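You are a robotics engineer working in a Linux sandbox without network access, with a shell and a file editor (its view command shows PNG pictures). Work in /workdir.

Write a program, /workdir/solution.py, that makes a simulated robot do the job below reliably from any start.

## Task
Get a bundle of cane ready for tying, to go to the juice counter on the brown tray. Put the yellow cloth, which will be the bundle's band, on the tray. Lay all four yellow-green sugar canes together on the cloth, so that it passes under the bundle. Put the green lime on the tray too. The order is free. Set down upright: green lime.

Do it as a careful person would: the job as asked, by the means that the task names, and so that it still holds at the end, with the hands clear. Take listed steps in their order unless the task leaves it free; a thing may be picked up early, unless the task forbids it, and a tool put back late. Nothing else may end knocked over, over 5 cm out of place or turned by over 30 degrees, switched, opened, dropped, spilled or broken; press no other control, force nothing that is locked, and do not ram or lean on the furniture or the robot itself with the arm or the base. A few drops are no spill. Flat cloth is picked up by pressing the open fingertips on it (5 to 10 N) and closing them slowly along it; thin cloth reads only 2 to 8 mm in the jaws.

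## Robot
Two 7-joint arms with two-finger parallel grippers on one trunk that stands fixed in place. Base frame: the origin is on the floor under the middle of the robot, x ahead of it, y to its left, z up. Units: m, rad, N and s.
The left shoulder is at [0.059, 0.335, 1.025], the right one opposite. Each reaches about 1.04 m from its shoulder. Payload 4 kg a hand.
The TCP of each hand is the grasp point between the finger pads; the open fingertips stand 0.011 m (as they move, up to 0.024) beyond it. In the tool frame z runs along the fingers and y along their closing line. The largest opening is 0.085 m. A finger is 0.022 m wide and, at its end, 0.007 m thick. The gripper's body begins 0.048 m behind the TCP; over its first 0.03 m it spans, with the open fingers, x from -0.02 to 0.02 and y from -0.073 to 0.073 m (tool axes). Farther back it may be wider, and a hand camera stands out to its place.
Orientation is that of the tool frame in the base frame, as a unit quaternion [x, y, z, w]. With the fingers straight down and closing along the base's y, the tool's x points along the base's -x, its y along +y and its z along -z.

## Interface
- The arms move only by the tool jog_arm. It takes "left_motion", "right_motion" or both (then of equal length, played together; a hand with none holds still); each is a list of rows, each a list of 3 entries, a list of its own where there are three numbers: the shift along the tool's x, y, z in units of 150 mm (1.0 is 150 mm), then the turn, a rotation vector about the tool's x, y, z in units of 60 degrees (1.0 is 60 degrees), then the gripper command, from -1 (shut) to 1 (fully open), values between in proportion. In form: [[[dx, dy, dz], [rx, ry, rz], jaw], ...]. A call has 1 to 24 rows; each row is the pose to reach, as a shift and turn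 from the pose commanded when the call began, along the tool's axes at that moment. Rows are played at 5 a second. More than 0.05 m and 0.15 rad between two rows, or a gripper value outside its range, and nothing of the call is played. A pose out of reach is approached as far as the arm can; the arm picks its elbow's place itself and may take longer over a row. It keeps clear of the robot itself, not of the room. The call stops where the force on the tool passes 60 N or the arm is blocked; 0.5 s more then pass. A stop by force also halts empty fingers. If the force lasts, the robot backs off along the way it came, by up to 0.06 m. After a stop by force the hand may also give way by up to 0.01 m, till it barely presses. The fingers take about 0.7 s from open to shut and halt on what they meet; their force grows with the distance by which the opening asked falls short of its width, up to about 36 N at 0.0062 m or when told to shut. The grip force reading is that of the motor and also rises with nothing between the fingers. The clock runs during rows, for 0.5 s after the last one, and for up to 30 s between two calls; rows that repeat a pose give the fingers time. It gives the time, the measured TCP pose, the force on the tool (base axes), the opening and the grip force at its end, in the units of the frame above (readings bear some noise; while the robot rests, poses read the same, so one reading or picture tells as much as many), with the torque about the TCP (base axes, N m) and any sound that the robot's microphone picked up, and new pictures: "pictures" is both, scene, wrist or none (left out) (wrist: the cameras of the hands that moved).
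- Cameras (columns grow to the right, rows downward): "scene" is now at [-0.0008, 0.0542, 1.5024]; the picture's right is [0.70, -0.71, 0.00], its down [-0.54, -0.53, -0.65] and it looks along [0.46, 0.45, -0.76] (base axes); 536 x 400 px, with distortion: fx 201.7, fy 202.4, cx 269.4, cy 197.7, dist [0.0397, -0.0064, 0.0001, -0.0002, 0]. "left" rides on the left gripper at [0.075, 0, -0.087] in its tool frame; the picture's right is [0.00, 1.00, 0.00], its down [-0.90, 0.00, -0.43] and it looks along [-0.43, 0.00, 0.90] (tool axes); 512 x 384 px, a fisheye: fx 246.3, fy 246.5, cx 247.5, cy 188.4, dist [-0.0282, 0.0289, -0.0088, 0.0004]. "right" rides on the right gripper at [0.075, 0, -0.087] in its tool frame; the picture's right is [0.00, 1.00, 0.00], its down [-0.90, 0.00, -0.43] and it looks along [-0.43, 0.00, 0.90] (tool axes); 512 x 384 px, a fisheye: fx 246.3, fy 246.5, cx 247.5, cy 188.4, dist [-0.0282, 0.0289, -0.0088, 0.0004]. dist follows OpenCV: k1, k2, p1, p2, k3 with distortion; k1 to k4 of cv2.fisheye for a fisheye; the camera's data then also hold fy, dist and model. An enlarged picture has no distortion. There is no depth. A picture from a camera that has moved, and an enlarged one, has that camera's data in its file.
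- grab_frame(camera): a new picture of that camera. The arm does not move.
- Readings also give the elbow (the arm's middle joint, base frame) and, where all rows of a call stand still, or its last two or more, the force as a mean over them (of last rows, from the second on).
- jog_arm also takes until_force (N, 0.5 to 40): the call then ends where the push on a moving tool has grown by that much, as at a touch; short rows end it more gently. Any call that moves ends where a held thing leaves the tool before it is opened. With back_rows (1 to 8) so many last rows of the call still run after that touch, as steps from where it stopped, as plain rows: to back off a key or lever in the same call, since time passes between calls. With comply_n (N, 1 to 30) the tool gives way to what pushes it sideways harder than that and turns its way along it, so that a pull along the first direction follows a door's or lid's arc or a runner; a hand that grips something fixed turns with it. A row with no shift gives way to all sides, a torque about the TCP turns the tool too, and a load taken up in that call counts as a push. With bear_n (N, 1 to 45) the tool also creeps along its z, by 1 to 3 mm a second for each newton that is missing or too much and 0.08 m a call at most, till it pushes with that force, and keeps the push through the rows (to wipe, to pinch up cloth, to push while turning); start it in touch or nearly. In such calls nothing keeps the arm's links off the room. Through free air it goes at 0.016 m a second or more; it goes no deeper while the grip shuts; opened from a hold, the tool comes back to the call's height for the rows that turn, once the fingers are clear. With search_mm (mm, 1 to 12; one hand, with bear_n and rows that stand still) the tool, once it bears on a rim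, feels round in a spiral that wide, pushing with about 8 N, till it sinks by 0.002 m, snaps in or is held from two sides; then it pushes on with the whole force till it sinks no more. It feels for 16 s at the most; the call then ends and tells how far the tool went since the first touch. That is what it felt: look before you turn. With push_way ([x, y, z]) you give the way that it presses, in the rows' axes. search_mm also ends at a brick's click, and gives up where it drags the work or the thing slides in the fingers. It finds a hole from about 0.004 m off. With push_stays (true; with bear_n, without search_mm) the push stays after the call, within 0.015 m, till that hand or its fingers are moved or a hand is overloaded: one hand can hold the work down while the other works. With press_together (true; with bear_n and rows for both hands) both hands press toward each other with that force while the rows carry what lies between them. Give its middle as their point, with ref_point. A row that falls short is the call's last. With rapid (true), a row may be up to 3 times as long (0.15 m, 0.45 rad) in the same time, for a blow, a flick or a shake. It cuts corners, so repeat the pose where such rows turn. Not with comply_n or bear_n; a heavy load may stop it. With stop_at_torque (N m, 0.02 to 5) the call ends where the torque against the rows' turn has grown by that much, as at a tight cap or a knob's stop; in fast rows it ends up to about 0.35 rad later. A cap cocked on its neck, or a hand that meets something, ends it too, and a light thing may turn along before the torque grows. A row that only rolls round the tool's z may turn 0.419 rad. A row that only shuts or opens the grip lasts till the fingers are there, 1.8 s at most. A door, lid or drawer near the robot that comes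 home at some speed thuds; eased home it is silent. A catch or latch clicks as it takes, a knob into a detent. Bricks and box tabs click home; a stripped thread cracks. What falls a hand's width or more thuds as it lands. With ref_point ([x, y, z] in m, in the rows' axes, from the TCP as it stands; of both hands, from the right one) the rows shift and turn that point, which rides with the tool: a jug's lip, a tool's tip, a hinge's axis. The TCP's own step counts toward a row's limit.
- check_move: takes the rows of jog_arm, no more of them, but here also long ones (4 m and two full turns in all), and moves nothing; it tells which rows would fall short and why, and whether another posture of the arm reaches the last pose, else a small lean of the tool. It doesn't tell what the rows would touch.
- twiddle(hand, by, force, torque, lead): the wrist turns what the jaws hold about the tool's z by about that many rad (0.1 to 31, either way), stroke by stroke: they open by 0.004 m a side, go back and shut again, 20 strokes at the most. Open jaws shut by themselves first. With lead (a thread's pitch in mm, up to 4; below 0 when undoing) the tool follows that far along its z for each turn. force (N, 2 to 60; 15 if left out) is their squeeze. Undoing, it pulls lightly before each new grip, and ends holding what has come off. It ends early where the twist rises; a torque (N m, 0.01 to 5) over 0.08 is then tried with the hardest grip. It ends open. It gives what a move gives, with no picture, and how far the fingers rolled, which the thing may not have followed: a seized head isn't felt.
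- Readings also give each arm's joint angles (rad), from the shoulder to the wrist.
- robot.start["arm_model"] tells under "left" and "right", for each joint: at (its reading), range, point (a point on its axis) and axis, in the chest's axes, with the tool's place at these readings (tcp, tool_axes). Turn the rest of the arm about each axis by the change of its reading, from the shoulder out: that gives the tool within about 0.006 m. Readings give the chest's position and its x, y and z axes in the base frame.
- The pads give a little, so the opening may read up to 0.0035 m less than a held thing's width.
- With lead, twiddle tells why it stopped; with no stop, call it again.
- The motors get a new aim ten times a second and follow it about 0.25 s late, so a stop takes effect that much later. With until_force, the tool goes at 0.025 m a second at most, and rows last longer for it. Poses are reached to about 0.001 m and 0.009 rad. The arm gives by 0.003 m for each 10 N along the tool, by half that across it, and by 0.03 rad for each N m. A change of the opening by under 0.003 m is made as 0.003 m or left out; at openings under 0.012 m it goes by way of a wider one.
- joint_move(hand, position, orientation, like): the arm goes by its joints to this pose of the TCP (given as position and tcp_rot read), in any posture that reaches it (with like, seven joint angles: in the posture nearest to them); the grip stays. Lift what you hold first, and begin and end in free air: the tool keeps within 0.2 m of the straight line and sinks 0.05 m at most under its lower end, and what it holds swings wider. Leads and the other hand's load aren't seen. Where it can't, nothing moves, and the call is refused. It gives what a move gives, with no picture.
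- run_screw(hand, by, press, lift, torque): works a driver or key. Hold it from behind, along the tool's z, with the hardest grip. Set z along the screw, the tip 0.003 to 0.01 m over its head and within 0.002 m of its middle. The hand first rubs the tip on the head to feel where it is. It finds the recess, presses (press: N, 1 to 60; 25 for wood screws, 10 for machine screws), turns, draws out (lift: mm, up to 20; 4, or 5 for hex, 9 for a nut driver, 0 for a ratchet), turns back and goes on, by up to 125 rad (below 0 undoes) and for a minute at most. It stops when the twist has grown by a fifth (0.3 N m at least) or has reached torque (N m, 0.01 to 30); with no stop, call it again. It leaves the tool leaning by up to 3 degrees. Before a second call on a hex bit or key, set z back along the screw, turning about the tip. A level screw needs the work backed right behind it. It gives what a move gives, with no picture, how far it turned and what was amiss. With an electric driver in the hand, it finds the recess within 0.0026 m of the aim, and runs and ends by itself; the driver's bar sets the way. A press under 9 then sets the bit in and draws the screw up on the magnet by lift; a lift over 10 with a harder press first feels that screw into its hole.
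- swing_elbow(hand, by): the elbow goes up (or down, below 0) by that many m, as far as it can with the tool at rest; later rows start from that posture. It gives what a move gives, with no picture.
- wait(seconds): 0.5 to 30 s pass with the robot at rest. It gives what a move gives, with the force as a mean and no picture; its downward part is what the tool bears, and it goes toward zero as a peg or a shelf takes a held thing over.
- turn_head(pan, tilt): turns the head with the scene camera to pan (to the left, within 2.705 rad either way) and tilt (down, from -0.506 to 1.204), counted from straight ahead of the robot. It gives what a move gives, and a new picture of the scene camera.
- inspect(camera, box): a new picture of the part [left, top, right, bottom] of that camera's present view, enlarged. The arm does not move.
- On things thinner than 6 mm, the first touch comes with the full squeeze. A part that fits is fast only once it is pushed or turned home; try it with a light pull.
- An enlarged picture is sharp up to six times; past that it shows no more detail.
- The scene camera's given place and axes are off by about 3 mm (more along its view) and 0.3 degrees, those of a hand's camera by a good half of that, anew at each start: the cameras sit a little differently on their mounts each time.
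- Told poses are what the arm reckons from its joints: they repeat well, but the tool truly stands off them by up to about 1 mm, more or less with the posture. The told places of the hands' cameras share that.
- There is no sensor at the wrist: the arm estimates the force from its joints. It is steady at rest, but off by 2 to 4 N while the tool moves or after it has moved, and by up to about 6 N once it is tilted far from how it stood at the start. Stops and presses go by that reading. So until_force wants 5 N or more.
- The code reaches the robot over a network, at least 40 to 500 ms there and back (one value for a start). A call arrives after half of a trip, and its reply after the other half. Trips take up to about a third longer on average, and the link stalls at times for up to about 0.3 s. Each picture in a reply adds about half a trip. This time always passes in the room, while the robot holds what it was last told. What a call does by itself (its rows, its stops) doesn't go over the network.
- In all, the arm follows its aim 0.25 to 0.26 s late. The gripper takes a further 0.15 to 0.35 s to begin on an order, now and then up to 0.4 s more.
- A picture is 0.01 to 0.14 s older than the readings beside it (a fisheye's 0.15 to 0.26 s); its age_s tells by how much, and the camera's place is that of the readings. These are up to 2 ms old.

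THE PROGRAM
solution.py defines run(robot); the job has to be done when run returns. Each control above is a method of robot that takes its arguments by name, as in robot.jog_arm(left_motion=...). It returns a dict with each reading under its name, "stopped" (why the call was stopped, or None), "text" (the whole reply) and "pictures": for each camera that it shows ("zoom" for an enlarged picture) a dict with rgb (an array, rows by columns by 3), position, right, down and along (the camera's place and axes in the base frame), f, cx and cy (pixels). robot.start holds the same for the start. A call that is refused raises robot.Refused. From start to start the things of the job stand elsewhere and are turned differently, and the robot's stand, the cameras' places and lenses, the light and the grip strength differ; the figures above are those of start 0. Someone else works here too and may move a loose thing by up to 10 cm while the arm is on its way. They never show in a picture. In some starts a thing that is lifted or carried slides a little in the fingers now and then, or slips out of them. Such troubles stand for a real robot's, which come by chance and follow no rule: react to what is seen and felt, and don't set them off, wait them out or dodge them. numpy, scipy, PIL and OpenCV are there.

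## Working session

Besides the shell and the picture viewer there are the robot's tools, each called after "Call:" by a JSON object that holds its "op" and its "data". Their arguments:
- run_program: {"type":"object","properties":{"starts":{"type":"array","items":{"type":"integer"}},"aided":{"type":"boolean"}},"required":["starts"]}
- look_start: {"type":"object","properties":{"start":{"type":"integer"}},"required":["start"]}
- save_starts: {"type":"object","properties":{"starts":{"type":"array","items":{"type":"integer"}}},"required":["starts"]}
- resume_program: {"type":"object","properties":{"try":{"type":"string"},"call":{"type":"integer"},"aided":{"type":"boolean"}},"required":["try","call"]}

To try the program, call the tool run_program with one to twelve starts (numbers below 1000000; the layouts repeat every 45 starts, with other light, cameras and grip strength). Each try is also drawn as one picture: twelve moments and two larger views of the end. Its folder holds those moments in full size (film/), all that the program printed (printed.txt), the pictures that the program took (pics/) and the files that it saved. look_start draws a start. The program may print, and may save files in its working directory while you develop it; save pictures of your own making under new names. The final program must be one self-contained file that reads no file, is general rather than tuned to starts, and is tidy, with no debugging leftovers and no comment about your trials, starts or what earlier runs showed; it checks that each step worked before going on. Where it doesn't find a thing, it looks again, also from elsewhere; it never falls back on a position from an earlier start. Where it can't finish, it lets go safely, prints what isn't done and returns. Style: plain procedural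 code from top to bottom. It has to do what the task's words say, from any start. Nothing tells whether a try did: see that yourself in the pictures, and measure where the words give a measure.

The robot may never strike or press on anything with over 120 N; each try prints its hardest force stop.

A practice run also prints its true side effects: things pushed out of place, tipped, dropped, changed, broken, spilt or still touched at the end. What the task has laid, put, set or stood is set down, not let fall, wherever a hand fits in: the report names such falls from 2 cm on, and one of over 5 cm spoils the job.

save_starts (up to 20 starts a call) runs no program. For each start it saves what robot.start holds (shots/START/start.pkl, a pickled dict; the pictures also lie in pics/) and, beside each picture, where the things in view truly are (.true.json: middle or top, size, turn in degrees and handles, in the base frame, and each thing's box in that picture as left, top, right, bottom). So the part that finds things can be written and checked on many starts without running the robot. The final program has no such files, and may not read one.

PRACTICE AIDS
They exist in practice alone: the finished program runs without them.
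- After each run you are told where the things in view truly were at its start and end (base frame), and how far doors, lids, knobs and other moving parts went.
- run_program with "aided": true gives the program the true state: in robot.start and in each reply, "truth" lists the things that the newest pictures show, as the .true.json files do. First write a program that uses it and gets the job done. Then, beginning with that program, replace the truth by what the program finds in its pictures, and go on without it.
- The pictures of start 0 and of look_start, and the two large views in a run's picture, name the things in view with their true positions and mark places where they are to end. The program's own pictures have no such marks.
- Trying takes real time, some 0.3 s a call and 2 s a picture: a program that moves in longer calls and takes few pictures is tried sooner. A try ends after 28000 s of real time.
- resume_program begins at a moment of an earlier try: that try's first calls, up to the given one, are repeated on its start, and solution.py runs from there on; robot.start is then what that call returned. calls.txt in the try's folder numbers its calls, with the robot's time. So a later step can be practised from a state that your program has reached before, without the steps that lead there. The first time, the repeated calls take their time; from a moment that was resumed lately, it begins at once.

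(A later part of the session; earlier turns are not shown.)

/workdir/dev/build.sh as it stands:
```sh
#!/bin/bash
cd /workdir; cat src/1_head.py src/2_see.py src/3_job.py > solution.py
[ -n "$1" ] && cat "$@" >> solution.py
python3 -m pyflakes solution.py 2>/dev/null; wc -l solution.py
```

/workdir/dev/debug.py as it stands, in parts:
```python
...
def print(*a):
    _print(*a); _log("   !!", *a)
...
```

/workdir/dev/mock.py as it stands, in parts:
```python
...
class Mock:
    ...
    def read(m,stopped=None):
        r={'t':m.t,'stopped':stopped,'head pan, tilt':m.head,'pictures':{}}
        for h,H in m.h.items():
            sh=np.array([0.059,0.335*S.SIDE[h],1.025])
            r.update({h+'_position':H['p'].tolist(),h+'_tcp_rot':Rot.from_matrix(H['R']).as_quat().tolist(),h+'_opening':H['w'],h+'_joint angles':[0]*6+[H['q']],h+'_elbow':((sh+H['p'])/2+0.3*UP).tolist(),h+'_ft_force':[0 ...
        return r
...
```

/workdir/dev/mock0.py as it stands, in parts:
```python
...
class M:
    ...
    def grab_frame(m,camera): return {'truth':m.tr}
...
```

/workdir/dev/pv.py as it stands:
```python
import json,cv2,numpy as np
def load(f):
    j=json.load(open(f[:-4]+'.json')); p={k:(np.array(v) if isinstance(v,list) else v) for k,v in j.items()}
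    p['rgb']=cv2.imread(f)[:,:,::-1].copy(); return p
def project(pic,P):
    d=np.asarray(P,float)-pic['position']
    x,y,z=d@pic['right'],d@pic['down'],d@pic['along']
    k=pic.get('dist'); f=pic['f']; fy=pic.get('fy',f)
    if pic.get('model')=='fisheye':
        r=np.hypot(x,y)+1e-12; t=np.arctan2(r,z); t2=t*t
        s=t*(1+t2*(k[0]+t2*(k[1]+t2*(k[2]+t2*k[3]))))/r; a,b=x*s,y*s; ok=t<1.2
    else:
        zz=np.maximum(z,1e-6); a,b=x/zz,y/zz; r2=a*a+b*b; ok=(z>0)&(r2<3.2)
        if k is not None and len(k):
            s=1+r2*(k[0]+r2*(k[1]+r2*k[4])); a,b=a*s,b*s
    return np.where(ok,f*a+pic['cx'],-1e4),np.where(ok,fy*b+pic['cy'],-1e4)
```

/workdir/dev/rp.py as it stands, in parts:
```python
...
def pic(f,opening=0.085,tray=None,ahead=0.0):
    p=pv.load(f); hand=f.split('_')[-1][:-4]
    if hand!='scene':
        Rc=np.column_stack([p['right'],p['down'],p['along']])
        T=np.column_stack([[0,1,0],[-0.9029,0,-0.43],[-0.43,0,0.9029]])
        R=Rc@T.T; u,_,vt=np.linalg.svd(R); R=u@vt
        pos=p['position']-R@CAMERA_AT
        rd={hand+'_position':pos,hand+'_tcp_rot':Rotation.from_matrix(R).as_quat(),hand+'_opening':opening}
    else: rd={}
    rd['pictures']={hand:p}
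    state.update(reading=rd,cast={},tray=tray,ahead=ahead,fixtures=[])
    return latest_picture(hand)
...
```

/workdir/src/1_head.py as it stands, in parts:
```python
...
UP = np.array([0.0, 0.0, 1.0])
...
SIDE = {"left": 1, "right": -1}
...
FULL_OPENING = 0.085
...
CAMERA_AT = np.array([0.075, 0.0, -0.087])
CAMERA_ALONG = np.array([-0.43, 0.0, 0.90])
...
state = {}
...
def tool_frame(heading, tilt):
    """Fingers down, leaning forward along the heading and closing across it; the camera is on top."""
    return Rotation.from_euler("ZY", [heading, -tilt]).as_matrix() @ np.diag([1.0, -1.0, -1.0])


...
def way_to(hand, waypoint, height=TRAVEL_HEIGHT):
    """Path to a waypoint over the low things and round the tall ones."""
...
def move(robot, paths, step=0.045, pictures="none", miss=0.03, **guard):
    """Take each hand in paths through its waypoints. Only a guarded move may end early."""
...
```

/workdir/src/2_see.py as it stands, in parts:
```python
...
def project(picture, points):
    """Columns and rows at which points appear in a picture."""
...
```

Call:
{"op": "run_program", "data": {"starts": [94,102,108,103,106,112], "aided": true}}

```text
start 94: the program ran to its end; ended at 380 s after 144 calls; force stops 0; side effects: lime1 tipped; picture: runs/023_start94/film.png
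truly, at the start (base frame, m): yellow wiping cloth middle [0.647, -0.002, 0.901], its own corners [[0.536, 0.112, 0.901], [0.531, -0.106, 0.902], [0.751, -0.112, 0.901], [0.756, 0.106, 0.902]], 100% lying open; tray1 top [0.623, 0.347, 0.904], turned -90.0 degrees; sugar cane middle [0.75, -0.16, 0.914], turned -90.0 degrees; sugar cane middle [0.75, -0.225, 0.914], turned -90.0 degrees; sugar cane middle [0.75, -0.29, 0.914], turned -90.0 degrees; sugar cane middle [0.75, -0.35, 0.914], turned -90.0 degrees; green lime middle [0.898, 0.088, 0.926], turned -49.0 degrees; serving tray middle [0.623, 0.347, 0.909], turned -90.0 degrees
truly, at the end (base frame, m): yellow wiping cloth middle [0.603, 0.342, 0.905], its own corners [[0.479, 0.422, 0.905], [0.5, 0.248, 0.906], [0.719, 0.26, 0.905], [0.695, 0.444, 0.906]], 86% lying open; tray1 top [0.623, 0.347, 0.904], turned -90.0 degrees; sugar cane middle [0.584, 0.386, 0.919], turned -90.0 degrees; sugar cane middle [0.586, 0.299, 0.919], turned 90.0 degrees; sugar cane middle [0.586, 0.357, 0.919], turned -90.0 degrees; sugar cane middle [0.587, 0.328, 0.919], turned -90.0 degrees; green lime middle [0.773, 0.421, 0.927], turned -15.0 degrees; washed lettuce middle [0.595, 0.73, 0.93], turned -109.0 degrees; side plate middle [0.595, 0.73, 0.91], turned 27.0 degrees; serving tray middle [0.623, 0.347, 0.909], turned -90.0 degrees
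truly, parts that move: kitchen scale tare button slides from 0 (shut) to 2 (open) mm: -0 at the start, -0 to -0 on the way, -0 at the end; vegetable bench top drawer slides from 0 (shut) to 432 (open) mm: 0 at the start, 0 to 0 on the way, 0 at the end; salad spinner crank turns from 0 (shut) to 360 (open) degrees: 0 at the start, 0 to 0 on the way, 0 at the end; spray bottle trigger turns from 0 (shut) to 20 (open) degrees: -0 at the start, -0 to -0 on the way, -0 at the end; sanitiser dispenser button slides from 0 (shut) to 4 (open) mm: -0 at the start, -0 to -0 on the way, -0 at the end; salad spinner basket turns from 0 (shut) to 360 (open) degrees: 0 at the start, 0 to 0 on the way, 0 at the end
the cane has slipped out; looking again
the cane has slipped out; looking again
done

start 102: the program ran to its end; ended at 381 s after 146 calls; force stops 0; side effects: none; picture: runs/023_start102/film.png
truly, at the start (base frame, m): yellow wiping cloth middle [0.647, 0.048, 0.901], its own corners [[0.536, 0.162, 0.901], [0.531, -0.056, 0.902], [0.751, -0.062, 0.901], [0.756, 0.156, 0.902]], 100% lying open; tray1 top [0.66, 0.39, 0.904], turned 180.0 degrees; sugar cane middle [0.75, -0.11, 0.914], turned -90.0 degrees; sugar cane middle [0.75, -0.175, 0.914], turned -90.0 degrees; sugar cane middle [0.75, -0.24, 0.914], turned -90.0 degrees; sugar cane middle [0.75, -0.3, 0.914], turned -90.0 degrees; green lime middle [0.866, 0.202, 0.926], turned 7.0 degrees; serving tray middle [0.66, 0.39, 0.909], turned 180.0 degrees
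truly, at the end (base frame, m): yellow wiping cloth middle [0.663, 0.327, 0.905], its own corners [[0.545, 0.422, 0.905], [0.553, 0.23, 0.906], [0.773, 0.236, 0.905], [0.763, 0.427, 0.907]], 92% lying open; tray1 top [0.66, 0.39, 0.904], turned 180.0 degrees; sugar cane middle [0.659, 0.372, 0.919], turned -90.0 degrees; sugar cane middle [0.659, 0.313, 0.919], turned -90.0 degrees; sugar cane middle [0.661, 0.344, 0.919], turned -90.0 degrees; sugar cane middle [0.66, 0.285, 0.919], turned -90.0 degrees; green lime middle [0.704, 0.517, 0.93], turned 36.0 degrees; washed lettuce middle [0.595, 0.78, 0.93], turned -109.0 degrees; side plate middle [0.595, 0.78, 0.91], turned 27.0 degrees; serving tray middle [0.66, 0.39, 0.909], turned 180.0 degrees
truly, parts that move: kitchen scale tare button slides from 0 (shut) to 2 (open) mm: -0 at the start, -0 to -0 on the way, -0 at the end; vegetable bench top drawer slides from 0 (shut) to 432 (open) mm: 0 at the start, 0 to 0 on the way, 0 at the end; spray bottle trigger turns from 0 (shut) to 20 (open) degrees: -0 at the start, -0 to -0 on the way, -0 at the end; salad spinner crank turns from 0 (shut) to 360 (open) degrees: 0 at the start, 0 to 0 on the way, 0 at the end; sanitiser dispenser button slides from 0 (shut) to 4 (open) mm: -0 at the start, -0 to -0 on the way, -0 at the end; salad spinner basket turns from 0 (shut) to 360 (open) degrees: 0 at the start, 0 to 0 on the way, 0 at the end; salad spinner lid turns from 0 (shut) to 85 (open) degrees: -0 at the start, -0 to -0 on the way, -0 at the end
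the lime is not where it was; looking again
the lime has slipped out; looking again
the cane has slipped out; looking again
the cane has slipped out; looking again
done

start 108: the program ran to its end; ended at 348 s after 136 calls; force stops 0; side effects: lime1 tipped; picture: runs/023_start108/film.png
truly, at the start (base frame, m): yellow wiping cloth middle [0.647, 0.048, 0.901], its own corners [[0.536, 0.162, 0.901], [0.531, -0.056, 0.902], [0.751, -0.062, 0.901], [0.756, 0.156, 0.902]], 100% lying open; tray1 top [0.66, 0.39, 0.904], turned 180.0 degrees; sugar cane middle [0.75, -0.11, 0.914], turned -90.0 degrees; sugar cane middle [0.75, -0.175, 0.914], turned -90.0 degrees; sugar cane middle [0.75, -0.24, 0.914], turned -90.0 degrees; sugar cane middle [0.75, -0.3, 0.914], turned -90.0 degrees; green lime middle [0.84, 0.131, 0.926], turned 134.0 degrees; serving tray middle [0.66, 0.39, 0.909], turned 180.0 degrees
truly, at the end (base frame, m): yellow wiping cloth middle [0.681, 0.326, 0.905], its own corners [[0.582, 0.437, 0.905], [0.553, 0.255, 0.906], [0.77, 0.215, 0.905], [0.8, 0.41, 0.906]], 92% lying open; tray1 top [0.66, 0.39, 0.904], turned 180.0 degrees; sugar cane middle [0.664, 0.378, 0.919], turned -90.0 degrees; sugar cane middle [0.664, 0.319, 0.92], turned -90.0 degrees; sugar cane middle [0.665, 0.349, 0.919], turned -90.0 degrees; sugar cane middle [0.667, 0.291, 0.919], turned -90.0 degrees; green lime middle [0.703, 0.519, 0.927], turned -146.0 degrees; washed lettuce middle [0.595, 0.78, 0.93], turned -109.0 degrees; side plate middle [0.595, 0.78, 0.91], turned 27.0 degrees; serving tray middle [0.66, 0.39, 0.909], turned 180.0 degrees
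truly, parts that move: kitchen scale tare button slides from 0 (shut) to 2 (open) mm: -0 at the start, -0 to -0 on the way, -0 at the end; vegetable bench top drawer slides from 0 (shut) to 432 (open) mm: 0 at the start, 0 to 0 on the way, 0 at the end; spray bottle trigger turns from 0 (shut) to 20 (open) degrees: -0 at the start, -0 to -0 on the way, -0 at the end; salad spinner crank turns from 0 (shut) to 360 (open) degrees: 0 at the start, 0 to 0 on the way, 0 at the end; sanitiser dispenser button slides from 0 (shut) to 4 (open) mm: -0 at the start, -0 to -0 on the way, -0 at the end; salad spinner basket turns from 0 (shut) to 360 (open) degrees: 0 at the start, 0 to 0 on the way, 0 at the end; salad spinner lid turns from 0 (shut) to 85 (open) degrees: -0 at the start, -0 to -0 on the way, -0 at the end
the lime has slipped out; looking again
the cane has slipped out; looking again
the cane has slipped out; looking again
done

start 103: the program ran to its end; ended at 303 s after 110 calls; force stops 0; side effects: none; picture: runs/023_start103/film.png
truly, at the start (base frame, m): yellow wiping cloth middle [0.647, 0.048, 0.901], its own corners [[0.536, 0.162, 0.901], [0.531, -0.056, 0.902], [0.751, -0.062, 0.901], [0.756, 0.156, 0.902]], 100% lying open; tray1 top [0.647, 0.387, 0.904], turned 1.0 degrees; sugar cane middle [0.75, -0.11, 0.914], turned -90.0 degrees; sugar cane middle [0.75, -0.175, 0.914], turned -90.0 degrees; sugar cane middle [0.75, -0.24, 0.914], turned -90.0 degrees; sugar cane middle [0.75, -0.3, 0.914], turned -90.0 degrees; green lime middle [0.883, 0.161, 0.926], turned -97.0 degrees; serving tray middle [0.647, 0.387, 0.909], turned 1.0 degrees
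truly, at the end (base frame, m): yellow wiping cloth middle [0.649, 0.319, 0.905], its own corners [[0.531, 0.411, 0.905], [0.541, 0.222, 0.906], [0.76, 0.232, 0.905], [0.749, 0.417, 0.905]], 90% lying open; tray1 top [0.647, 0.387, 0.904], turned 1.0 degrees; sugar cane middle [0.649, 0.361, 0.919], turned -89.0 degrees; sugar cane middle [0.648, 0.332, 0.919], turned -89.0 degrees; sugar cane middle [0.649, 0.303, 0.919], turned -90.0 degrees; sugar cane middle [0.652, 0.274, 0.919], turned -90.0 degrees; green lime middle [0.688, 0.511, 0.93], turned -69.0 degrees; washed lettuce middle [0.595, 0.78, 0.93], turned -109.0 degrees; side plate middle [0.595, 0.78, 0.91], turned 27.0 degrees; serving tray middle [0.647, 0.387, 0.909], turned 1.0 degrees
truly, parts that move: kitchen scale tare button slides from 0 (shut) to 2 (open) mm: -0 at the start, -0 to -0 on the way, -0 at the end; vegetable bench top drawer slides from 0 (shut) to 432 (open) mm: 0 at the start, 0 to 0 on the way, 0 at the end; spray bottle trigger turns from 0 (shut) to 20 (open) degrees: -0 at the start, -0 to -0 on the way, -0 at the end; salad spinner crank turns from 0 (shut) to 360 (open) degrees: 0 at the start, 0 to 0 on the way, 0 at the end; sanitiser dispenser button slides from 0 (shut) to 4 (open) mm: -0 at the start, -0 to -0 on the way, -0 at the end; salad spinner basket turns from 0 (shut) to 360 (open) degrees: 0 at the start, 0 to 0 on the way, 0 at the end
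done

start 106: the program ran to its end; ended at 342 s after 128 calls; force stops 0; side effects: none; picture: runs/023_start106/film.png
truly, at the start (base frame, m): yellow wiping cloth middle [0.647, -0.002, 0.901], its own corners [[0.536, 0.113, 0.901], [0.531, -0.105, 0.902], [0.751, -0.112, 0.901], [0.756, 0.106, 0.902]], 100% lying open; tray1 top [0.648, 0.35, 0.904], turned 0.0 degrees; sugar cane middle [0.75, -0.16, 0.914], turned -90.0 degrees; sugar cane middle [0.75, -0.225, 0.914], turned -90.0 degrees; sugar cane middle [0.75, -0.29, 0.914], turned -90.0 degrees; sugar cane middle [0.75, -0.35, 0.914], turned -90.0 degrees; green lime middle [0.936, -0.091, 0.926], turned -176.0 degrees
truly, at the end (base frame, m): yellow wiping cloth middle [0.651, 0.291, 0.905], its own corners [[0.534, 0.387, 0.905], [0.539, 0.197, 0.906], [0.758, 0.197, 0.905], [0.753, 0.388, 0.906]], 91% lying open; tray1 top [0.648, 0.35, 0.904], turned 0.0 degrees; sugar cane middle [0.648, 0.337, 0.919], turned -91.0 degrees; sugar cane middle [0.649, 0.308, 0.919], turned -91.0 degrees; sugar cane middle [0.648, 0.28, 0.919], turned -91.0 degrees; sugar cane middle [0.65, 0.25, 0.919], turned -91.0 degrees; green lime middle [0.695, 0.476, 0.93], turned -114.0 degrees; washed lettuce middle [0.595, 0.73, 0.93], turned -109.0 degrees; side plate middle [0.595, 0.73, 0.91], turned 27.0 degrees; serving tray middle [0.648, 0.35, 0.909], turned 0.0 degrees
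truly, parts that move: kitchen scale tare button slides from 0 (shut) to 2 (open) mm: -0 at the start, -0 to -0 on the way, -0 at the end; vegetable bench top drawer slides from 0 (shut) to 432 (open) mm: 0 at the start, 0 to 0 on the way, 0 at the end; salad spinner crank turns from 0 (shut) to 360 (open) degrees: 0 at the start, 0 to 0 on the way, 0 at the end; vegetable bench middle drawer slides from 0 (shut) to 432 (open) mm: 0 at the start, 0 to 0 on the way, 0 at the end; spray bottle trigger turns from 0 (shut) to 20 (open) degrees: -0 at the start, -0 to -0 on the way, -0 at the end; sanitiser dispenser button slides from 0 (shut) to 4 (open) mm: -0 at the start, -0 to -0 on the way, -0 at the end; salad spinner basket turns from 0 (shut) to 360 (open) degrees: 0 at the start, 0 to 0 on the way, 0 at the end; salad spinner lid turns from 0 (shut) to 85 (open) degrees: -0 at the start, -0 to -0 on the way, -0 at the end
done

start 112: the program ran to its end; ended at 392 s after 131 calls; force stops 0; side effects: none; picture: runs/023_start112/film.png
truly, at the start (base frame, m): yellow wiping cloth middle [0.647, -0.002, 0.901], its own corners [[0.536, 0.113, 0.901], [0.531, -0.105, 0.902], [0.751, -0.112, 0.901], [0.756, 0.106, 0.902]], 100% lying open; tray1 top [0.643, 0.363, 0.904], turned 3.0 degrees; sugar cane middle [0.75, -0.16, 0.914], turned -90.0 degrees; sugar cane middle [0.75, -0.225, 0.914], turned -90.0 degrees; sugar cane middle [0.75, -0.29, 0.914], turned -90.0 degrees; sugar cane middle [0.75, -0.35, 0.914], turned -90.0 degrees; green lime middle [0.988, -0.168, 0.926], turned 106.0 degrees
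truly, at the end (base frame, m): yellow wiping cloth middle [0.668, 0.293, 0.905], its own corners [[0.567, 0.401, 0.905], [0.542, 0.219, 0.906], [0.76, 0.186, 0.905], [0.784, 0.38, 0.906]], 91% lying open; tray1 top [0.643, 0.363, 0.904], turned 3.0 degrees; sugar cane middle [0.645, 0.337, 0.919], turned -87.0 degrees; sugar cane middle [0.647, 0.309, 0.92], turned -87.0 degrees; sugar cane middle [0.649, 0.279, 0.92], turned -87.0 degrees; sugar cane middle [0.65, 0.25, 0.919], turned -87.0 degrees; green lime middle [0.682, 0.49, 0.93], turned 169.0 degrees; washed lettuce middle [0.595, 0.73, 0.93], turned -109.0 degrees; side plate middle [0.595, 0.73, 0.91], turned 27.0 degrees; serving tray middle [0.643, 0.363, 0.909], turned 3.0 degrees
truly, parts that move: kitchen scale tare button slides from 0 (shut) to 2 (open) mm: -0 at the start, -0 to -0 on the way, -0 at the end; vegetable bench top drawer slides from 0 (shut) to 432 (open) mm: 0 at the start, 0 to 0 on the way, 0 at the end; spray bottle trigger turns from 0 (shut) to 20 (open) degrees: -0 at the start, -0 to -0 on the way, -0 at the end; salad spinner crank turns from 0 (shut) to 360 (open) degrees: 0 at the start, 0 to 0 on the way, 0 at the end; sanitiser dispenser button slides from 0 (shut) to 4 (open) mm: -0 at the start, -0 to -0 on the way, -0 at the end; salad spinner basket turns from 0 (shut) to 360 (open) degrees: 0 at the start, 0 to 0 on the way, 0 at the end; salad spinner lid turns from 0 (shut) to 85 (open) degrees: -0 at the start, -0 to -0 on the way, -0 at the end
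no hand gets at the lime; looking again
done
```

```bash
cd /workdir; grep -nE 'L\[|!!|lime' runs/023_start94/log.txt | cut -c1-260; echo; sed -n '/plan_carry/,+22p' runs/023_start94/log.txt | head -40 | cut -c1-260; echo; grep -E 'L\[' runs/022_start94/log.txt | cut -c1-200
```

```text
5:   @ C[0.647, -0.002, 0.901] yNone tNone 1.0 T[0.623, 0.347, 0.904] y-90.0 tNone  K[0.75, -0.16, 0.914] y-90.0 t90  K[0.75, -0.225, 0.914] y-90.0 t90  K[0.75, -0.29, 0.914] y-90.0 t90  K[0.75, -0.35, 0.914] y-90.0 t90  L[0.898, 0.088, 0.926] y-49.0 t0 
32:   !! INJECTED DROP at [0.709 0.245 0.985]
67:32 89.6 bring<place_lime l p=[0.839, 0.116, 1.085] w=0.0848 F=[0.3, -0.6, 0.1] q=[0.1, 0.8, -0.4, 0.7, 0.4, 1.0, -0.1] 
70:33 91.7 bring<place_lime l p=[0.875, 0.093, 0.988] w=0.0681 F=[1.3, -0.9, -0.1] q=[0.2, 1.0, -0.3, 0.7, 0.4, 0.8, -0.1] 
71:   @ L[0.929, 0.182, 0.923] y-31.0 t77 
74:34 93.9 bring<place_lime l p=[0.857, 0.195, 1.082] w=0.0848 F=[1.2, 0.2, 0.6] q=[0.0, 0.8, -0.3, 0.8, 0.3, 0.9, -0.1] 
77:35 96.0 bring<place_lime l p=[0.902, 0.186, 0.986] w=0.0681 F=[0.7, 0.0, 0.0] q=[0.1, 1.0, -0.3, 0.7, 0.4, 0.8, -0.2] 
79:36 97.4 bring<place_lime l p=[0.901, 0.186, 0.987] w=0.0681 F=[0.6, -1.9, -0.4] q=[0.1, 1.0, -0.3, 0.8, 0.4, 0.8, -0.2] 
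88:   @ L[0.773, 0.421, 0.927] y-15.0 t76 
144:   !! INJECTED DROP at [0.624 0.232 0.975]
147:   !! the cane has slipped out; looking again
225:   !! INJECTED DROP at [0.588 0.284 0.975]
227:   !! the cane has slipped out; looking again
258:   !! done

   # plan_carry left h=-0.27 t=0.66 s=1.2 room=0.046 (0.774 0.421 0|0.00 0.00)
   # plan_carry left h=-0.27 t=0.66 s=1.2 room=0.046 (0.774 0.421 0|0.00 0.00)
32 89.6 bring<place_lime l p=[0.839, 0.116, 1.085] w=0.0848 F=[0.3, -0.6, 0.1] q=[0.1, 0.8, -0.4, 0.7, 0.4, 1.0, -0.1] 
   # found_again (0.900 0.085 1|1.00 0.00)
   # plan_carry left h=-0.29 t=0.66 s=1.2 room=0.063 (0.774 0.421 0|0.00 0.00)
33 91.7 bring<place_lime l p=[0.875, 0.093, 0.988] w=0.0681 F=[1.3, -0.9, -0.1] q=[0.2, 1.0, -0.3, 0.7, 0.4, 0.8, -0.1] 
   @ L[0.929, 0.182, 0.923] y-31.0 t77 
   # found_again (0.930 0.182 1|1.00 0.00)
   # plan_carry left h=-0.17 t=0.70 s=1.1 room=0.048 (0.774 0.421 0|0.00 0.00)
34 93.9 bring<place_lime l p=[0.857, 0.195, 1.082] w=0.0848 F=[1.2, 0.2, 0.6] q=[0.0, 0.8, -0.3, 0.8, 0.3, 0.9, -0.1] 
   # found_again (0.931 0.180 -1|1.00 0.00)
   # plan_carry left h=-0.18 t=0.70 s=1.1 room=0.048 (0.774 0.421 0|0.00 0.00)
35 96.0 bring<place_lime l p=[0.902, 0.186, 0.986] w=0.0681 F=[0.7, 0.0, 0.0] q=[0.1, 1.0, -0.3, 0.7, 0.4, 0.8, -0.2] 
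   # found_again (0.930 0.181 -1|1.00 0.00)
36 97.4 bring<place_lime l p=[0.901, 0.186, 0.987] w=0.0681 F=[0.6, -1.9, -0.4] q=[0.1, 1.0, -0.3, 0.8, 0.4, 0.8, -0.2] 
37 100.8 feel_to<grasp l p=[0.929, 0.181, 0.927] w=0.0681 F=[0.5, -0.7, -0.4] q=[0.1, 1.1, -0.3, 0.7, 0.4, 0.7, -0.2] 
38 102.3 set_jaws<grasp<bring l p=[0.929, 0.181, 0.928] w=0.0512 F=[0.1, -1.0, 1.7] q=[0.1, 1.1, -0.3, 0.7, 0.4, 0.7, -0.1] 
39 106.0 carry<carry l p=[0.772, 0.42, 0.973] w=0.0512 F=[-0.7, 0.0, 0.3] q=[-0.3, 0.6, -0.2, 1.5, 0.3, 0.4, -0.3] 
40 108.6 feel_to<carry l p=[0.773, 0.421, 0.932] w=0.0512 F=[0.7, -0.7, 4.9] q=[-0.2, 0.7, -0.2, 1.5, 0.4, 0.2, -0.3] 
41 110.3 set_jaws<carry<carry l p=[0.773, 0.421, 0.932] w=0.0681 F=[1.0, -0.7, 0.7] q=[-0.2, 0.7, -0.2, 1.5, 0.4, 0.2, -0.3] 
42 113.9 untwist<run l p=[0.41, 0.566, 1.107] w=0.0848 F=[-0.4, -1.4, -0.7] q=[-0.9, 0.3, -0.4, 1.4, 0.1, 1.5, 0.4] 
43 115.7 untwist<run<run l p=[0.41, 0.566, 1.11] w=0.0848 F=[0.0, -0.8, -0.5] q=[-0.6, 0.3, -0.0, 1.3, 0.0, 1.5, 0.5] 
44 118.3 look_at_tray<g l p=[0.588, 0.346, 1.131] w=0.0848 F=[0.3, -0.5, -0.3] q=[-0.2, 0.3, -0.2, 1.3, 0.1, 1.2, -0.0] 
   # plan_carry right h=0.00 t=0.30 s=1.5 room=0.044 (0.704 -0.002 -1|0.00 0.00)
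45 122.2 bring<place_canes r p=[0.742, -0.151, 1.097] w=0.0853 F=[-0.3, -0.1, 1.3] q=[0.2, 0.9, -0.3, 0.4, 0.4, 1.6, -0.3] 
   # found_again (0.750 -0.161 -0|0.98 0.02)
   # plan_carry right h=-0.01 t=0.30 s=1.5 room=0.043 (0.694 0.011 -1|0.00 0.00)
46 124.7 bring<place_canes r p=[0.743, -0.161, 0.993] w=0.0525 F=[0.1, -0.3, 0.2] q=[0.1, 0.8, -0.4, 0.8, 0.4, 1.2, -0.4] 
   # found_again (0.750 -0.161 -0|0.86 0.02)
47 126.5 bring<place_canes r p=[0.744, -0.161, 0.994] w=0.0525 F=[0.6, -0.7, 0.4] q=[0.1, 0.8, -0.4, 0.8, 0.4, 1.2, -0.4] 
48 130.0 feel_to<grasp r p=[0.746, -0.162, 0.928] w=0.0525 F=[1.0, 0.6, 1.6] q=[0.1, 0.9, -0.3, 1.0, 0.4, 1.1, -0.5] 
49 131.4 set_jaws<grasp<bring r p=[0.746, -0.162, 0.928] w=0.0273 F=[-0.2, -0.2, 1.2] q=[0.1, 0.9, -0.3, 1.0, 0.4, 1.1, -0.5] 
50 134.5 carry<carry r p=[0.69, 0.012, 0.974] w=0.0273 F=[0.1, -0.7, -0.7] q=[0.5, 0.9, -0.3, 0.8, 0.4, 1.3, -0.7] 
51 137.6 feel_to<carry r p=[0.691, 0.012, 0.928] w=0.0273 F=[0.7, 0.4, 0.0] q=[0.5, 0.9, -0.3, 0.9, 0.5, 1.2, -0.8] row 10 (right hand): TOUCH
52 139.1 set_jaws<carry<carry r p=[0.69, 0.012, 0.928] w=0.0520 F=[1.1, 0.1, 0.8] q=[0.5, 0.9, -0.3, 0.9, 0.5, 1.2, -0.8] 
53 143.3 look_at_tray<g l p=[0.59, 0.346, 1.13] w=0.0848 F=[-0.5, -1.2, 0.4] q=[-0.2, 0.3, -0.2, 1.3, 0.1, 1.3, -0.0] r p=[0.458, -0.468, 1.107] w=0.0848 F=[0.4, -0.4, 1.3] q=[-0.6, 0.3, -0.3, 1.3, 0.1, 1.5, 0.4] 
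   @ K[0.694, 0.012, 0.914] y-90.0 t90 
   # look_at_tray T (0.632 0.345 1|0.52 0.00) C (0.607 0.348 5|0.99 0.01) area 1.02 L (0.780 0.420 -0|0.97 0.03) K (0.694 0.011 -1|0.86 0.02) (0.750 -0.226 -1|0.54 0.02) (0.748 -0.291 -0|0.67 0.01) (0.752 -0.341 0|0.98 0.02) band [0.592 0.347 0.112] B (1.009 0
   # plan_carry left h=-0.01 t=0.30 s=1.5 room=0.204 (0.591 0.410 1|0.00 0.00)
54 146.9 bring<place_canes l p=[0.682, 0.011, 1.1] w=0.0848 F=[0.3, -1.0, 0.6] q=[0.5, 0.9, -0.1, 0.4, 0.3, 1.6, -0.5] 

   @ C[0.647, -0.002, 0.901] yNone tNone 1.0 T[0.623, 0.347, 0.904] y-90.0 tNone  K[0.75, -0.16, 0.914] y-90.0 t90  K[0.75, -0.225, 0.914] y-90.0 t90  K[0.75, -0.29, 0.914] y-90.0 t90  K[0.75, -0.35, 
   @ L[0.773, 0.42, 0.93] y-26.0 t0 
```

```bash
cd /workdir; ls runs/023_start94/pics | sed -n 20,44p | tr '\n' ' '; grep -nE 'L\[' runs/01[7-9]_*/log.txt runs/020_*/log.txt | grep -v 'C\[0.*T\[' | sed -E 's/.*(0[0-9]+_start[0-9]+).*(L\[[^]]*\] y[^ ]* t[^ ]*).*/\1 \2/' | awk '{printf "%s | ", $0} END{print ""}' | fold -w 220
```

```text
025_left.png 026_left.json 026_left.png 028_left.json 028_left.png 036_left.json 036_left.png 037_left.json 037_left.png 043_left.json 043_left.png 044_left.json 044_left.png 046_left.json 046_left.png 047_left.json 047_left.png 048_left.json 048_left.png 061_left.json 061_left.png 062_right.json 062_right.png 064_right.json 064_right.png 017_start51 L[0.679, 0.494, 0.97] y-92.0 t0 | 017_start51 L[0.68, 0.494, 0.93] y-92.0 t0 | 017_start52 L[0.7, 0.475, 0.971] y133.0 t1 | 017_start52 L[0.701, 0.475, 0.93] y133.0 t0 | 017_start54 L[0.704, 0.468, 0.971] y-2
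4.0 t0 | 017_start54 L[0.703, 0.467, 0.93] y-24.0 t0 | 017_start56 L[0.75, 0.517, 0.97] y45.0 t0 | 017_start56 L[0.75, 0.516, 0.93] y45.0 t0 | 017_start57 L[0.701, 0.514, 0.971] y33.0 t0 | 017_start57 L[0.703, 0.514, 0.9
3] y34.0 t0 | 017_start59 L[0.702, -0.231, 0.926] y168.0 t0 | 017_start59 L[0.9, 0.162, 0.971] y-162.0 t0 | 017_start59 L[0.901, 0.162, 0.93] y-162.0 t0 | 017_start60 L[0.701, 0.466, 0.93] y68.0 t0 | 017_start71 L[0.92, 
-0.017, 0.926] y-31.0 t0 | 017_start71 L[0.703, 0.465, 0.972] y-10.0 t1 | 017_start71 L[0.703, 0.465, 0.93] y-10.0 t0 | 019_start71 L[0.757, 0.036, 0.926] y-38.0 t0 | 019_start71 L[0.702, 0.464, 0.972] y-4.0 t1 | 019_sta
rt71 L[0.705, 0.465, 0.93] y-4.0 t0 | 020_start58 L[0.693, 0.511, 0.972] y-69.0 t1 | 020_start58 L[0.693, 0.511, 0.93] y-69.0 t0 | 020_start61 L[0.746, 0.038, 0.926] y-152.0 t0 | 020_start61 L[0.691, 0.476, 0.972] y-115.
0 t2 | 020_start61 L[0.69, 0.476, 0.93] y-115.0 t0 | 020_start62 L[0.703, 0.416, 0.972] y-103.0 t0 | 020_start62 L[0.704, 0.417, 0.93] y-103.0 t0 | 020_start63 L[0.704, 0.516, 0.97] y165.0 t2 | 020_start63 L[0.703, 0.514
, 0.93] y165.0 t0 | 020_start64 L[0.751, 0.515, 0.973] y-171.0 t3 | 020_start64 L[0.749, 0.514, 0.93] y-171.0 t0 | 020_start66 L[0.699, 0.465, 0.97] y148.0 t0 | 020_start66 L[0.701, 0.465, 0.93] y147.0 t0 | 020_start67 L
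[0.779, -0.105, 0.926] y143.0 t0 | 020_start67 L[0.683, 0.492, 0.972] y-171.0 t1 | 020_start67 L[0.683, 0.491, 0.93] y-171.0 t0 | 020_start68 L[0.707, 0.468, 0.97] y-42.0 t0 | 020_start68 L[0.705, 0.466, 0.93] y-41.0 t0 
| 020_start69 L[0.7, 0.514, 0.972] y-61.0 t1 | 020_start69 L[0.701, 0.515, 0.93] y-61.0 t0 | 020_start70 L[0.756, 0.516, 0.972] y7.0 t1 | 020_start70 L[0.755, 0.517, 0.93] y7.0 t0 | 020_start72 L[0.844, 0.008, 0.926] y-1
33.0 t0 | 020_start72 L[0.703, 0.453, 0.973] y-100.0 t0 | 020_start72 L[0.703, 0.453, 0.93] y-100.0 t0 | 020_start74 L[0.695, 0.533, 0.971] y-68.0 t0 | 020_start74 L[0.694, 0.533, 0.93] y-68.0 t0 | 
```

```bash
cd /workdir; cat > /tmp/t.py <<'E'
import glob
exec(open('/workdir/dev/rp.py').read())
tiles=[]
for f,c in (('runs/023_start94/pics/043_left.png',(0.898,0.088,0.926)),('runs/023_start94/pics/044_left.png',(0.929,0.182,0.923)),('runs/023_start94/pics/046_left.png',(0.929,0.182,0.923)),('runs/023_start94/pics/047_left.png',(0.929,0.182,0.923)),('runs/023_start94/pics/048_left.png',(0.929,0.182,0.923)),('runs/022_start94/pics/044_left.png',(0.898,0.088,0.926))):
    try: P=pic(f)
    except Exception as e: print(f,e); continue
    c=np.array(c); d=c-P['position']; D=np.linalg.norm(d); z=d/D; x=np.cross(z,UP); x/=np.linalg.norm(x); y=np.cross(z,x)
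    s=np.linspace(-0.04,0.04,400); X,Y=np.meshgrid(s,s); pts=c+X[...,None]*x+Y[...,None]*y
    u,v=(a.astype(np.float32) for a in project(P,pts)); t=cv2.remap(P['rgb'],u,v,cv2.INTER_CUBIC)
    cv2.putText(t,f[5:8]+f[-13:-9]+' %.3f'%D,(5,20),0,0.6,(255,0,0),2); tiles.append(t)
while len(tiles)<6: tiles.append(tiles[0]*0)
cv2.imwrite('/tmp/v.png',np.vstack([np.hstack(tiles[:3]),np.hstack(tiles[3:])])[...,::-1])
E
python3 /tmp/t.py; ls dev; ls shots | head -30
```

```text
build.sh
cloth_only.py
cloth_var.py
col.py
debug.py
e1.py
e2.py
e3.py
e4.py
e5.py
e6.py
faults.py
gm.py
gm2.py
last.sh
lib.py
mock.py
mock0.py
mont.py
open.py
pv.py
rp.py
solution_009.py
t15.py
tab.py
tab2.py
tc.py
td.py
tf.py
tfar.py
tp.py
tplan.py
tw.py
0
1
10
11
12
13
14
15
16
17
18
19
2
20
21
22
23
24
25
26
27
28
29
3
4
5
6
7
8
9
```

View /tmp/v.png

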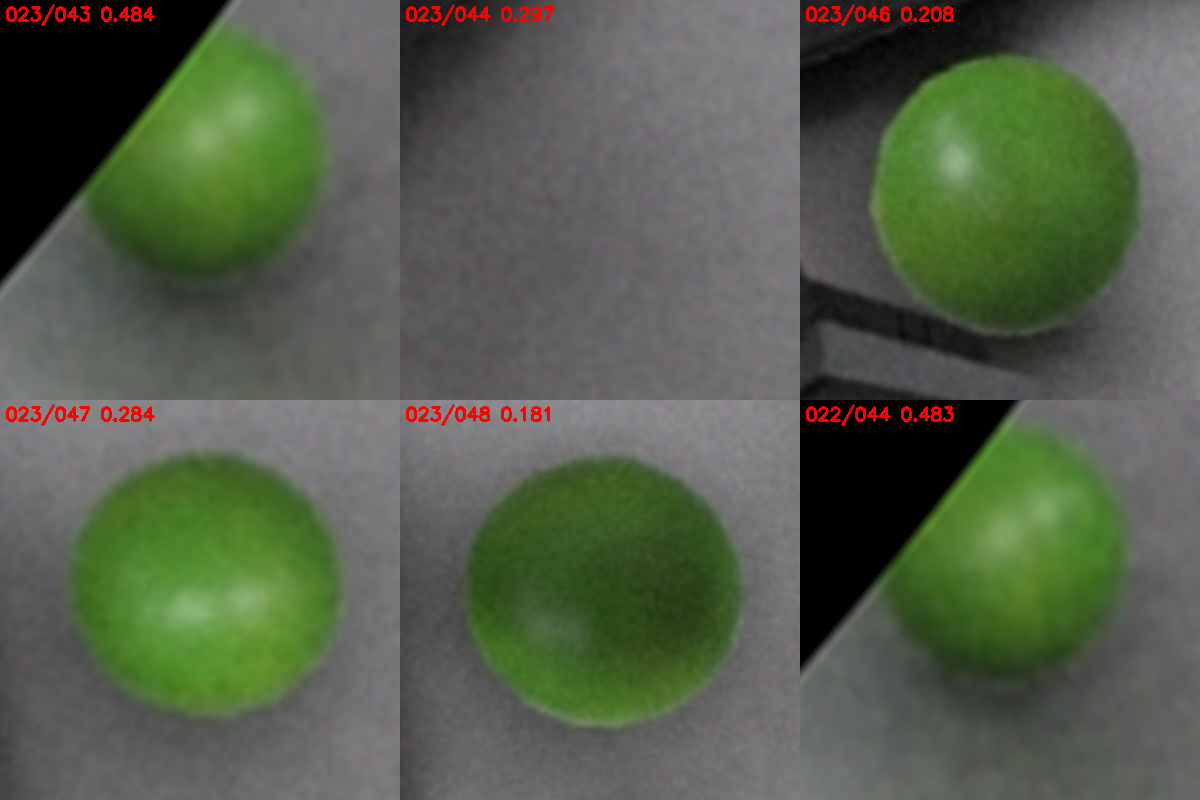

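```bash
cd /workdir; cat dev/e6.py | head -40; cat > dev/e7.py <<'E'

def run(robot):
    import pickle
    start = robot.start
    S = pickle.load(open('/workdir/shots/4/start.pkl', 'rb')) if 'arm_model' not in start else start
    shoulders = {hand: np.add(start["chest position"], S["arm_model"][hand]["point"][1]) for hand in SIDE}
    state.update(reading=start, shoulder=shoulders, ahead=0.0, cast={}, jaw=dict.fromkeys(SIDE, FULL_OPENING), fixtures=[], bottle=None, tray=None)
    r = robot.grab_frame(camera="left")
    L = [t for t in r["truth"] if t["name"] == "green lime"][0]
    print(L)
    c = np.array(L["centre"])
    for i, (h, tilt) in enumerate([(0, 0.44), (0, 0.9), (0.9, 0.9), (-0.9, 0.9), (0, 1.3)]):
        R = tool_frame(h, tilt)
        p = c - R @ (0.17 * CAMERA_ALONG + CAMERA_AT)
        try:
            move(robot, {"left": way_to("left", (p, R, FULL_OPENING))}, pictures="wrist", miss=1)
        except Trouble as t:
            print(t); continue
        P = state["reading"]["pictures"]["left"]
        u, v = project(P, c); w = P["f"] * 0.034 / np.linalg.norm(c - P["position"])
        z = robot.inspect(camera="left", box=[int(u - w), int(v - w), int(u + w), int(v + w)])["pictures"]["zoom"]
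        print(i, z["rgb"].shape, z["f"], z["position"])
        cv2.imwrite("z%d.png" % i, z["rgb"][..., ::-1])
E
sh dev/build.sh dev/e7.py; grep -n '"start"\|robot.start' -r dev/e*.py | head
```

```text
def jm(robot, hand, wp, like=None, tag=''):
    if like is None:
        like=[-SIDE[hand]*radial(hand, wp[0]-WRIST_TO_TCP*wp[1][:,2]),0.5,0,1.4,0,1.0,0]
    try:
        r=state['reading']=robot.joint_move(hand=hand,position=list(map(float,wp[0])),orientation=Rotation.from_matrix(wp[1]).as_quat().tolist(),like=list(map(float,like)))
        print(tag,hand,r['t'],np.round(pose(hand)[0]-wp[0],4),np.round(r[hand+'_joint angles'],2),r['stopped'],'|',r['text'][:160].replace('\n',' '))
    except robot.Refused as e: print(tag,'refused',e)
def run(robot):
    start=robot.start
    shoulders = {hand: np.add(start["chest position"], start["arm_model"][hand]["point"][1]) for hand in SIDE}
    state.update(reading=start, shoulder=shoulders, ahead=start["head pan, tilt"][0], cast={}, jaw=dict.fromkeys(SIDE, FULL_OPENING))
    for h in SIDE: jm(robot,h,standby(h),tag='standby')
    robot.turn_head(pan=0.0,tilt=0.53)
    x=np.array([0.5,0,0.866]); z=np.array([0,1.,0]); R=np.column_stack([x,np.cross(z,x),z])
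    jm(robot,'right',(np.array([0.55,0.12,1.2]),R),tag='side')
    robot.grab_frame(camera='scene'); robot.inspect(camera='scene',box=[200,140,360,260])
    set_jaws(robot,'right',0.068)
    R2=R@Rotation.from_rotvec([0,0,np.pi/2]).as_matrix()
    if R2[0,0]>0: R2=R@Rotation.from_rotvec([0,0,-np.pi/2]).as_matrix()
    move(robot,{'right':[(np.array([0.55,0.12,1.2]),R2,0.068)]})
    robot.inspect(camera='scene',box=[200,140,360,260]); print(pose('right'))
    jm(robot,'right',standby('right'),tag='back')
    jm(robot,'right',(np.array([0.78,-0.2,1.02]),tool_frame(0.17,1.2)),tag='high tilt')
    jm(robot,'right',(np.array([0.65,0.0,1.02]),tool_frame(0.5,0.3)),tag='low tilt')
    jm(robot,'right',(np.array([0.75,-0.1,1.02]),tool_frame(-0.3,1.2)),tag='high tilt off')
    jm(robot,'right',standby('right'),tag='back')
    jm(robot,'left',(np.array([0.4,0.4,1.1]),tool_frame(0.0,0.4)),tag='near')
    jm(robot,'left',(np.array([0.7,0.0,1.05]),tool_frame(0.0,0.3)),tag='cane')
    jm(robot,'left',(np.array([0.68,0.5,1.05]),tool_frame(0.2,1.1)),tag='tilted')
    move(robot,{'left':[(np.array([0.57,0.41,1.13]),tool_frame(-0.1,0.44),0.085)]}); print(state['reading']['left_joint angles'])
    jm(robot,'left',(np.array([0.57,0.41,1.13]),tool_frame(-0.1,0.44)),tag='reset')
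    jm(robot,'left',(np.array([0.55,0.41,1.2]),tool_frame(-0.1,0.44)),like=[0.7,0.3,1.3,1.5,2.5,-1.2,-2.4],tag='flip')
    jm(robot,'left',(np.array([0.55,0.41,1.2]),tool_frame(-0.1,0.44)),tag='reset')
    r=robot.swing_elbow(hand='left',by=-0.1); print(r['t'],r['left_joint angles'],r['left_elbow'])
    set_jaws(robot,'left',0.0); print([robot.wait(seconds=0.5)['left_opening'] for _ in range(6)])
1289 solution.py
dev/e1.py:2:    note(robot.start); print(robot.start.keys()); print(robot.start['truth'] if 'truth' in robot.start else None)
dev/e2.py:5:    note(robot.start); h='left'
dev/e3.py:5:    note(robot.start); h='left'
dev/e4.py:2:    note(robot.start); h='left'
dev/e4.py:3:    var={0.3636:'A',0.3551:'G',0.3449:'H'}[robot.start['left_position'][0]]
dev/e5.py:22:    upd(note(robot.start)); h='left'
dev/e5.py:23:    var={0.3621:(1,0.04),0.4321:(1,0.08),0.3636:(-1,0.05),0.459:(1,0.06),0.356:(1,0.12),0.4522:(-1,0.09)}[robot.start['left_position'][0]]; print('variant',var)
dev/e5.py:24:    cs=canes(robot.start); c=np.array(K['cloth']['centre']); home=at(c,0.9)
dev/e6.py:9:    start=robot.start
dev/e7.py:4:    start = robot.start
```

```bash
cd /workdir; sed -i 's/^    S = pickle.*$//; s/^    shoulders = .*$/    shoulders = {"left": np.array([0.059, 0.335, 1.025]), "right": np.array([0.059, -0.335, 1.025])}/; /import pickle/d' dev/e7.py; sh dev/build.sh dev/e7.py; sed -n 30,46p runs/023_start94/calls.txt | cut -c1-100
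```

```text
1288 solution.py
30 83.8 s jog_arm
31 86.3 s jog_arm
32 89.6 s jog_arm
33 91.7 s jog_arm
34 93.9 s jog_arm
35 96.0 s jog_arm
36 97.4 s jog_arm
37 100.8 s jog_arm
38 102.3 s jog_arm
39 106.0 s jog_arm
40 108.6 s jog_arm
41 110.3 s jog_arm
42 113.9 s jog_arm
43 115.7 s joint_move
44 118.3 s jog_arm
45 122.2 s jog_arm
46 124.7 s jog_arm
```

Call:
{"op": "resume_program", "data": {"try": "runs/023_start94", "call": 44, "aided": true}}

```text
start 94: the program ran to its end; ended at 136 s after 11 calls; force stops 0; side effects: lime1 tipped; picture: runs/024_start94/film.png
truly, at the start (base frame, m): yellow wiping cloth middle [0.647, -0.002, 0.901], its own corners [[0.536, 0.112, 0.901], [0.531, -0.106, 0.902], [0.751, -0.112, 0.901], [0.756, 0.106, 0.902]], 100% lying open; tray1 top [0.623, 0.347, 0.904], turned -90.0 degrees; sugar cane middle [0.75, -0.16, 0.914], turned -90.0 degrees; sugar cane middle [0.75, -0.225, 0.914], turned -90.0 degrees; sugar cane middle [0.75, -0.29, 0.914], turned -90.0 degrees; sugar cane middle [0.75, -0.35, 0.914], turned -90.0 degrees; green lime middle [0.898, 0.088, 0.926], turned -49.0 degrees; serving tray middle [0.623, 0.347, 0.909], turned -90.0 degrees
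truly, at the end (base frame, m): yellow wiping cloth middle [0.602, 0.35, 0.905], its own corners [[0.478, 0.445, 0.905], [0.5, 0.234, 0.906], [0.719, 0.254, 0.905], [0.694, 0.467, 0.906]], 100% lying open; tray1 top [0.623, 0.347, 0.904], turned -90.0 degrees; sugar cane middle [0.75, -0.16, 0.914], turned -90.0 degrees; sugar cane middle [0.75, -0.225, 0.914], turned -90.0 degrees; sugar cane middle [0.75, -0.29, 0.914], turned -90.0 degrees; sugar cane middle [0.75, -0.35, 0.914], turned -90.0 degrees; green lime middle [0.773, 0.421, 0.927], turned -15.0 degrees; serving tray middle [0.623, 0.347, 0.909], turned -90.0 degrees; kitchen scale tare button middle [0.869, 0.265, 0.919], slid to -0.0 (shut 0.0, open 0.002); vegetable bench top drawer middle [0.666, 0.35, 0.717], slid to 0.0 (shut 0.0, open 0.432); kitchen scale middle [0.955, 0.32, 0.909], turned -90.0 degrees; salad spinner crank middle [0.945, 0.617, 0.938], turned to 0.0 degrees (shut 0.0, open 360.0); washed lettuce middle [0.595, 0.73, 0.93], turned -109.0 degrees; side plate middle [0.595, 0.73, 0.91], turned 27.0 degrees
truly, parts that move: vegetable bench top drawer slides from 0 (shut) to 432 (open) mm: 0 at the start, 0 to 0 on the way, 0 at the end; salad spinner crank turns from 0 (shut) to 360 (open) degrees: 0 at the start, 0 to 0 on the way, 0 at the end; sanitiser dispenser button slides from 0 (shut) to 4 (open) mm: -0 at the start, -0 to -0 on the way, -0 at the end; salad spinner basket turns from 0 (shut) to 360 (open) degrees: 0 at the start, 0 to 0 on the way, 0 at the end; kitchen scale tare button slides from 0 (shut) to 2 (open) mm: -0 at the start, -0 to -0 on the way, -0 at the end; salad spinner lid turns from 0 (shut) to 85 (open) degrees: -0 at the start, -0 to -0 on the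 way, -0 at the end
{'name': 'green lime', 'centre': [0.773, 0.421, 0.927], 'size': [0.052, 0.052, 0.052], 'yaw': -15.0, 'tilt': 76, 'foot_top_z': [0.888, 0.966]}
0 (512, 512, 3) 1249.4 [0.7744 0.4206 1.0981]
1 (512, 512, 3) 1249.4 [0.6989 0.4215 1.0811]
2 (512, 512, 3) 1249.4 [0.7263 0.3634 1.0812]
3 (512, 512, 3) 1236.6 [0.7271 0.4802 1.0803]
4 (512, 512, 3) 1249.4 [0.6452 0.4218 1.0403]
```

Call:
{"op": "resume_program", "data": {"try": "runs/022_start94", "call": 44, "aided": true}}

```text
start 94: the program ran to its end; ended at 136 s after 11 calls; force stops 0; side effects: none; picture: runs/025_start94/film.png
truly, at the start (base frame, m): yellow wiping cloth middle [0.647, -0.002, 0.901], its own corners [[0.536, 0.112, 0.901], [0.531, -0.106, 0.902], [0.751, -0.112, 0.901], [0.756, 0.106, 0.902]], 100% lying open; tray1 top [0.623, 0.347, 0.904], turned -90.0 degrees; sugar cane middle [0.75, -0.16, 0.914], turned -90.0 degrees; sugar cane middle [0.75, -0.225, 0.914], turned -90.0 degrees; sugar cane middle [0.75, -0.29, 0.914], turned -90.0 degrees; sugar cane middle [0.75, -0.35, 0.914], turned -90.0 degrees; green lime middle [0.898, 0.088, 0.926], turned -49.0 degrees; serving tray middle [0.623, 0.347, 0.909], turned -90.0 degrees
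truly, at the end (base frame, m): yellow wiping cloth middle [0.604, 0.341, 0.905], its own corners [[0.474, 0.428, 0.911], [0.513, 0.216, 0.906], [0.73, 0.257, 0.905], [0.684, 0.467, 0.905]], 100% lying open; tray1 top [0.623, 0.347, 0.904], turned -90.0 degrees; sugar cane middle [0.75, -0.16, 0.914], turned -90.0 degrees; sugar cane middle [0.75, -0.225, 0.914], turned -90.0 degrees; sugar cane middle [0.75, -0.29, 0.914], turned -90.0 degrees; sugar cane middle [0.75, -0.35, 0.914], turned -90.0 degrees; green lime middle [0.773, 0.42, 0.93], turned -26.0 degrees; serving tray middle [0.623, 0.347, 0.909], turned -90.0 degrees; kitchen scale tare button middle [0.869, 0.265, 0.919], slid to -0.0 (shut 0.0, open 0.002); vegetable bench top drawer middle [0.666, 0.35, 0.717], slid to 0.0 (shut 0.0, open 0.432); kitchen scale middle [0.955, 0.32, 0.909], turned -90.0 degrees; salad spinner crank middle [0.945, 0.617, 0.938], turned to 0.0 degrees (shut 0.0, open 360.0); washed lettuce middle [0.595, 0.73, 0.93], turned -109.0 degrees; spray bottle middle [0.995, 0.05, 1.035], turned -90.0 degrees; side plate middle [0.595, 0.73, 0.91], turned 27.0 degrees; spray bottle trigger middle [0.995, 0.086, 1.125], turned to -0.0 degrees (shut 0.0, open 20.0)
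truly, parts that move: vegetable bench top drawer slides from 0 (shut) to 432 (open) mm: 0 at the start, 0 to 0 on the way, 0 at the end; salad spinner crank turns from 0 (shut) to 360 (open) degrees: 0 at the start, 0 to 0 on the way, 0 at the end; sanitiser dispenser button slides from 0 (shut) to 4 (open) mm: -0 at the start, -0 to -0 on the way, -0 at the end; salad spinner basket turns from 0 (shut) to 360 (open) degrees: 0 at the start, 0 to 0 on the way, 0 at the end; kitchen scale tare button slides from 0 (shut) to 2 (open) mm: -0 at the start, -0 to -0 on the way, -0 at the end; spray bottle trigger turns from 0 (shut) to 20 (open) degrees: -0 at the start, -0 to -0 on the way, -0 at the end
{'name': 'green lime', 'centre': [0.773, 0.42, 0.93], 'size': [0.052, 0.052, 0.052], 'yaw': -26.0, 'tilt': 0, 'foot_top_z': [0.904, 0.956]}
0 (512, 512, 3) 1236.6 [0.774  0.4205 1.0998]
1 (512, 512, 3) 1249.4 [0.6981 0.4202 1.0834]
2 (512, 512, 3) 1249.4 [0.7274 0.3627 1.0838]
3 (512, 512, 3) 1249.4 [0.7265 0.4789 1.0841]
4 (512, 512, 3) 1249.4 [0.6455 0.4209 1.0432]
```

```bash
cd /workdir; python3 - <<'E'
import cv2,numpy as np
rows=[]
for r in ('024','025'):
    rows.append(np.hstack([cv2.resize(cv2.imread(f'runs/{r}_start94/z{i}.png'),(400,400),interpolation=cv2.INTER_AREA) for i in range(5)]))
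cv2.imwrite('/tmp/v.png',np.vstack(rows))
E
```

```text
(no output)
```

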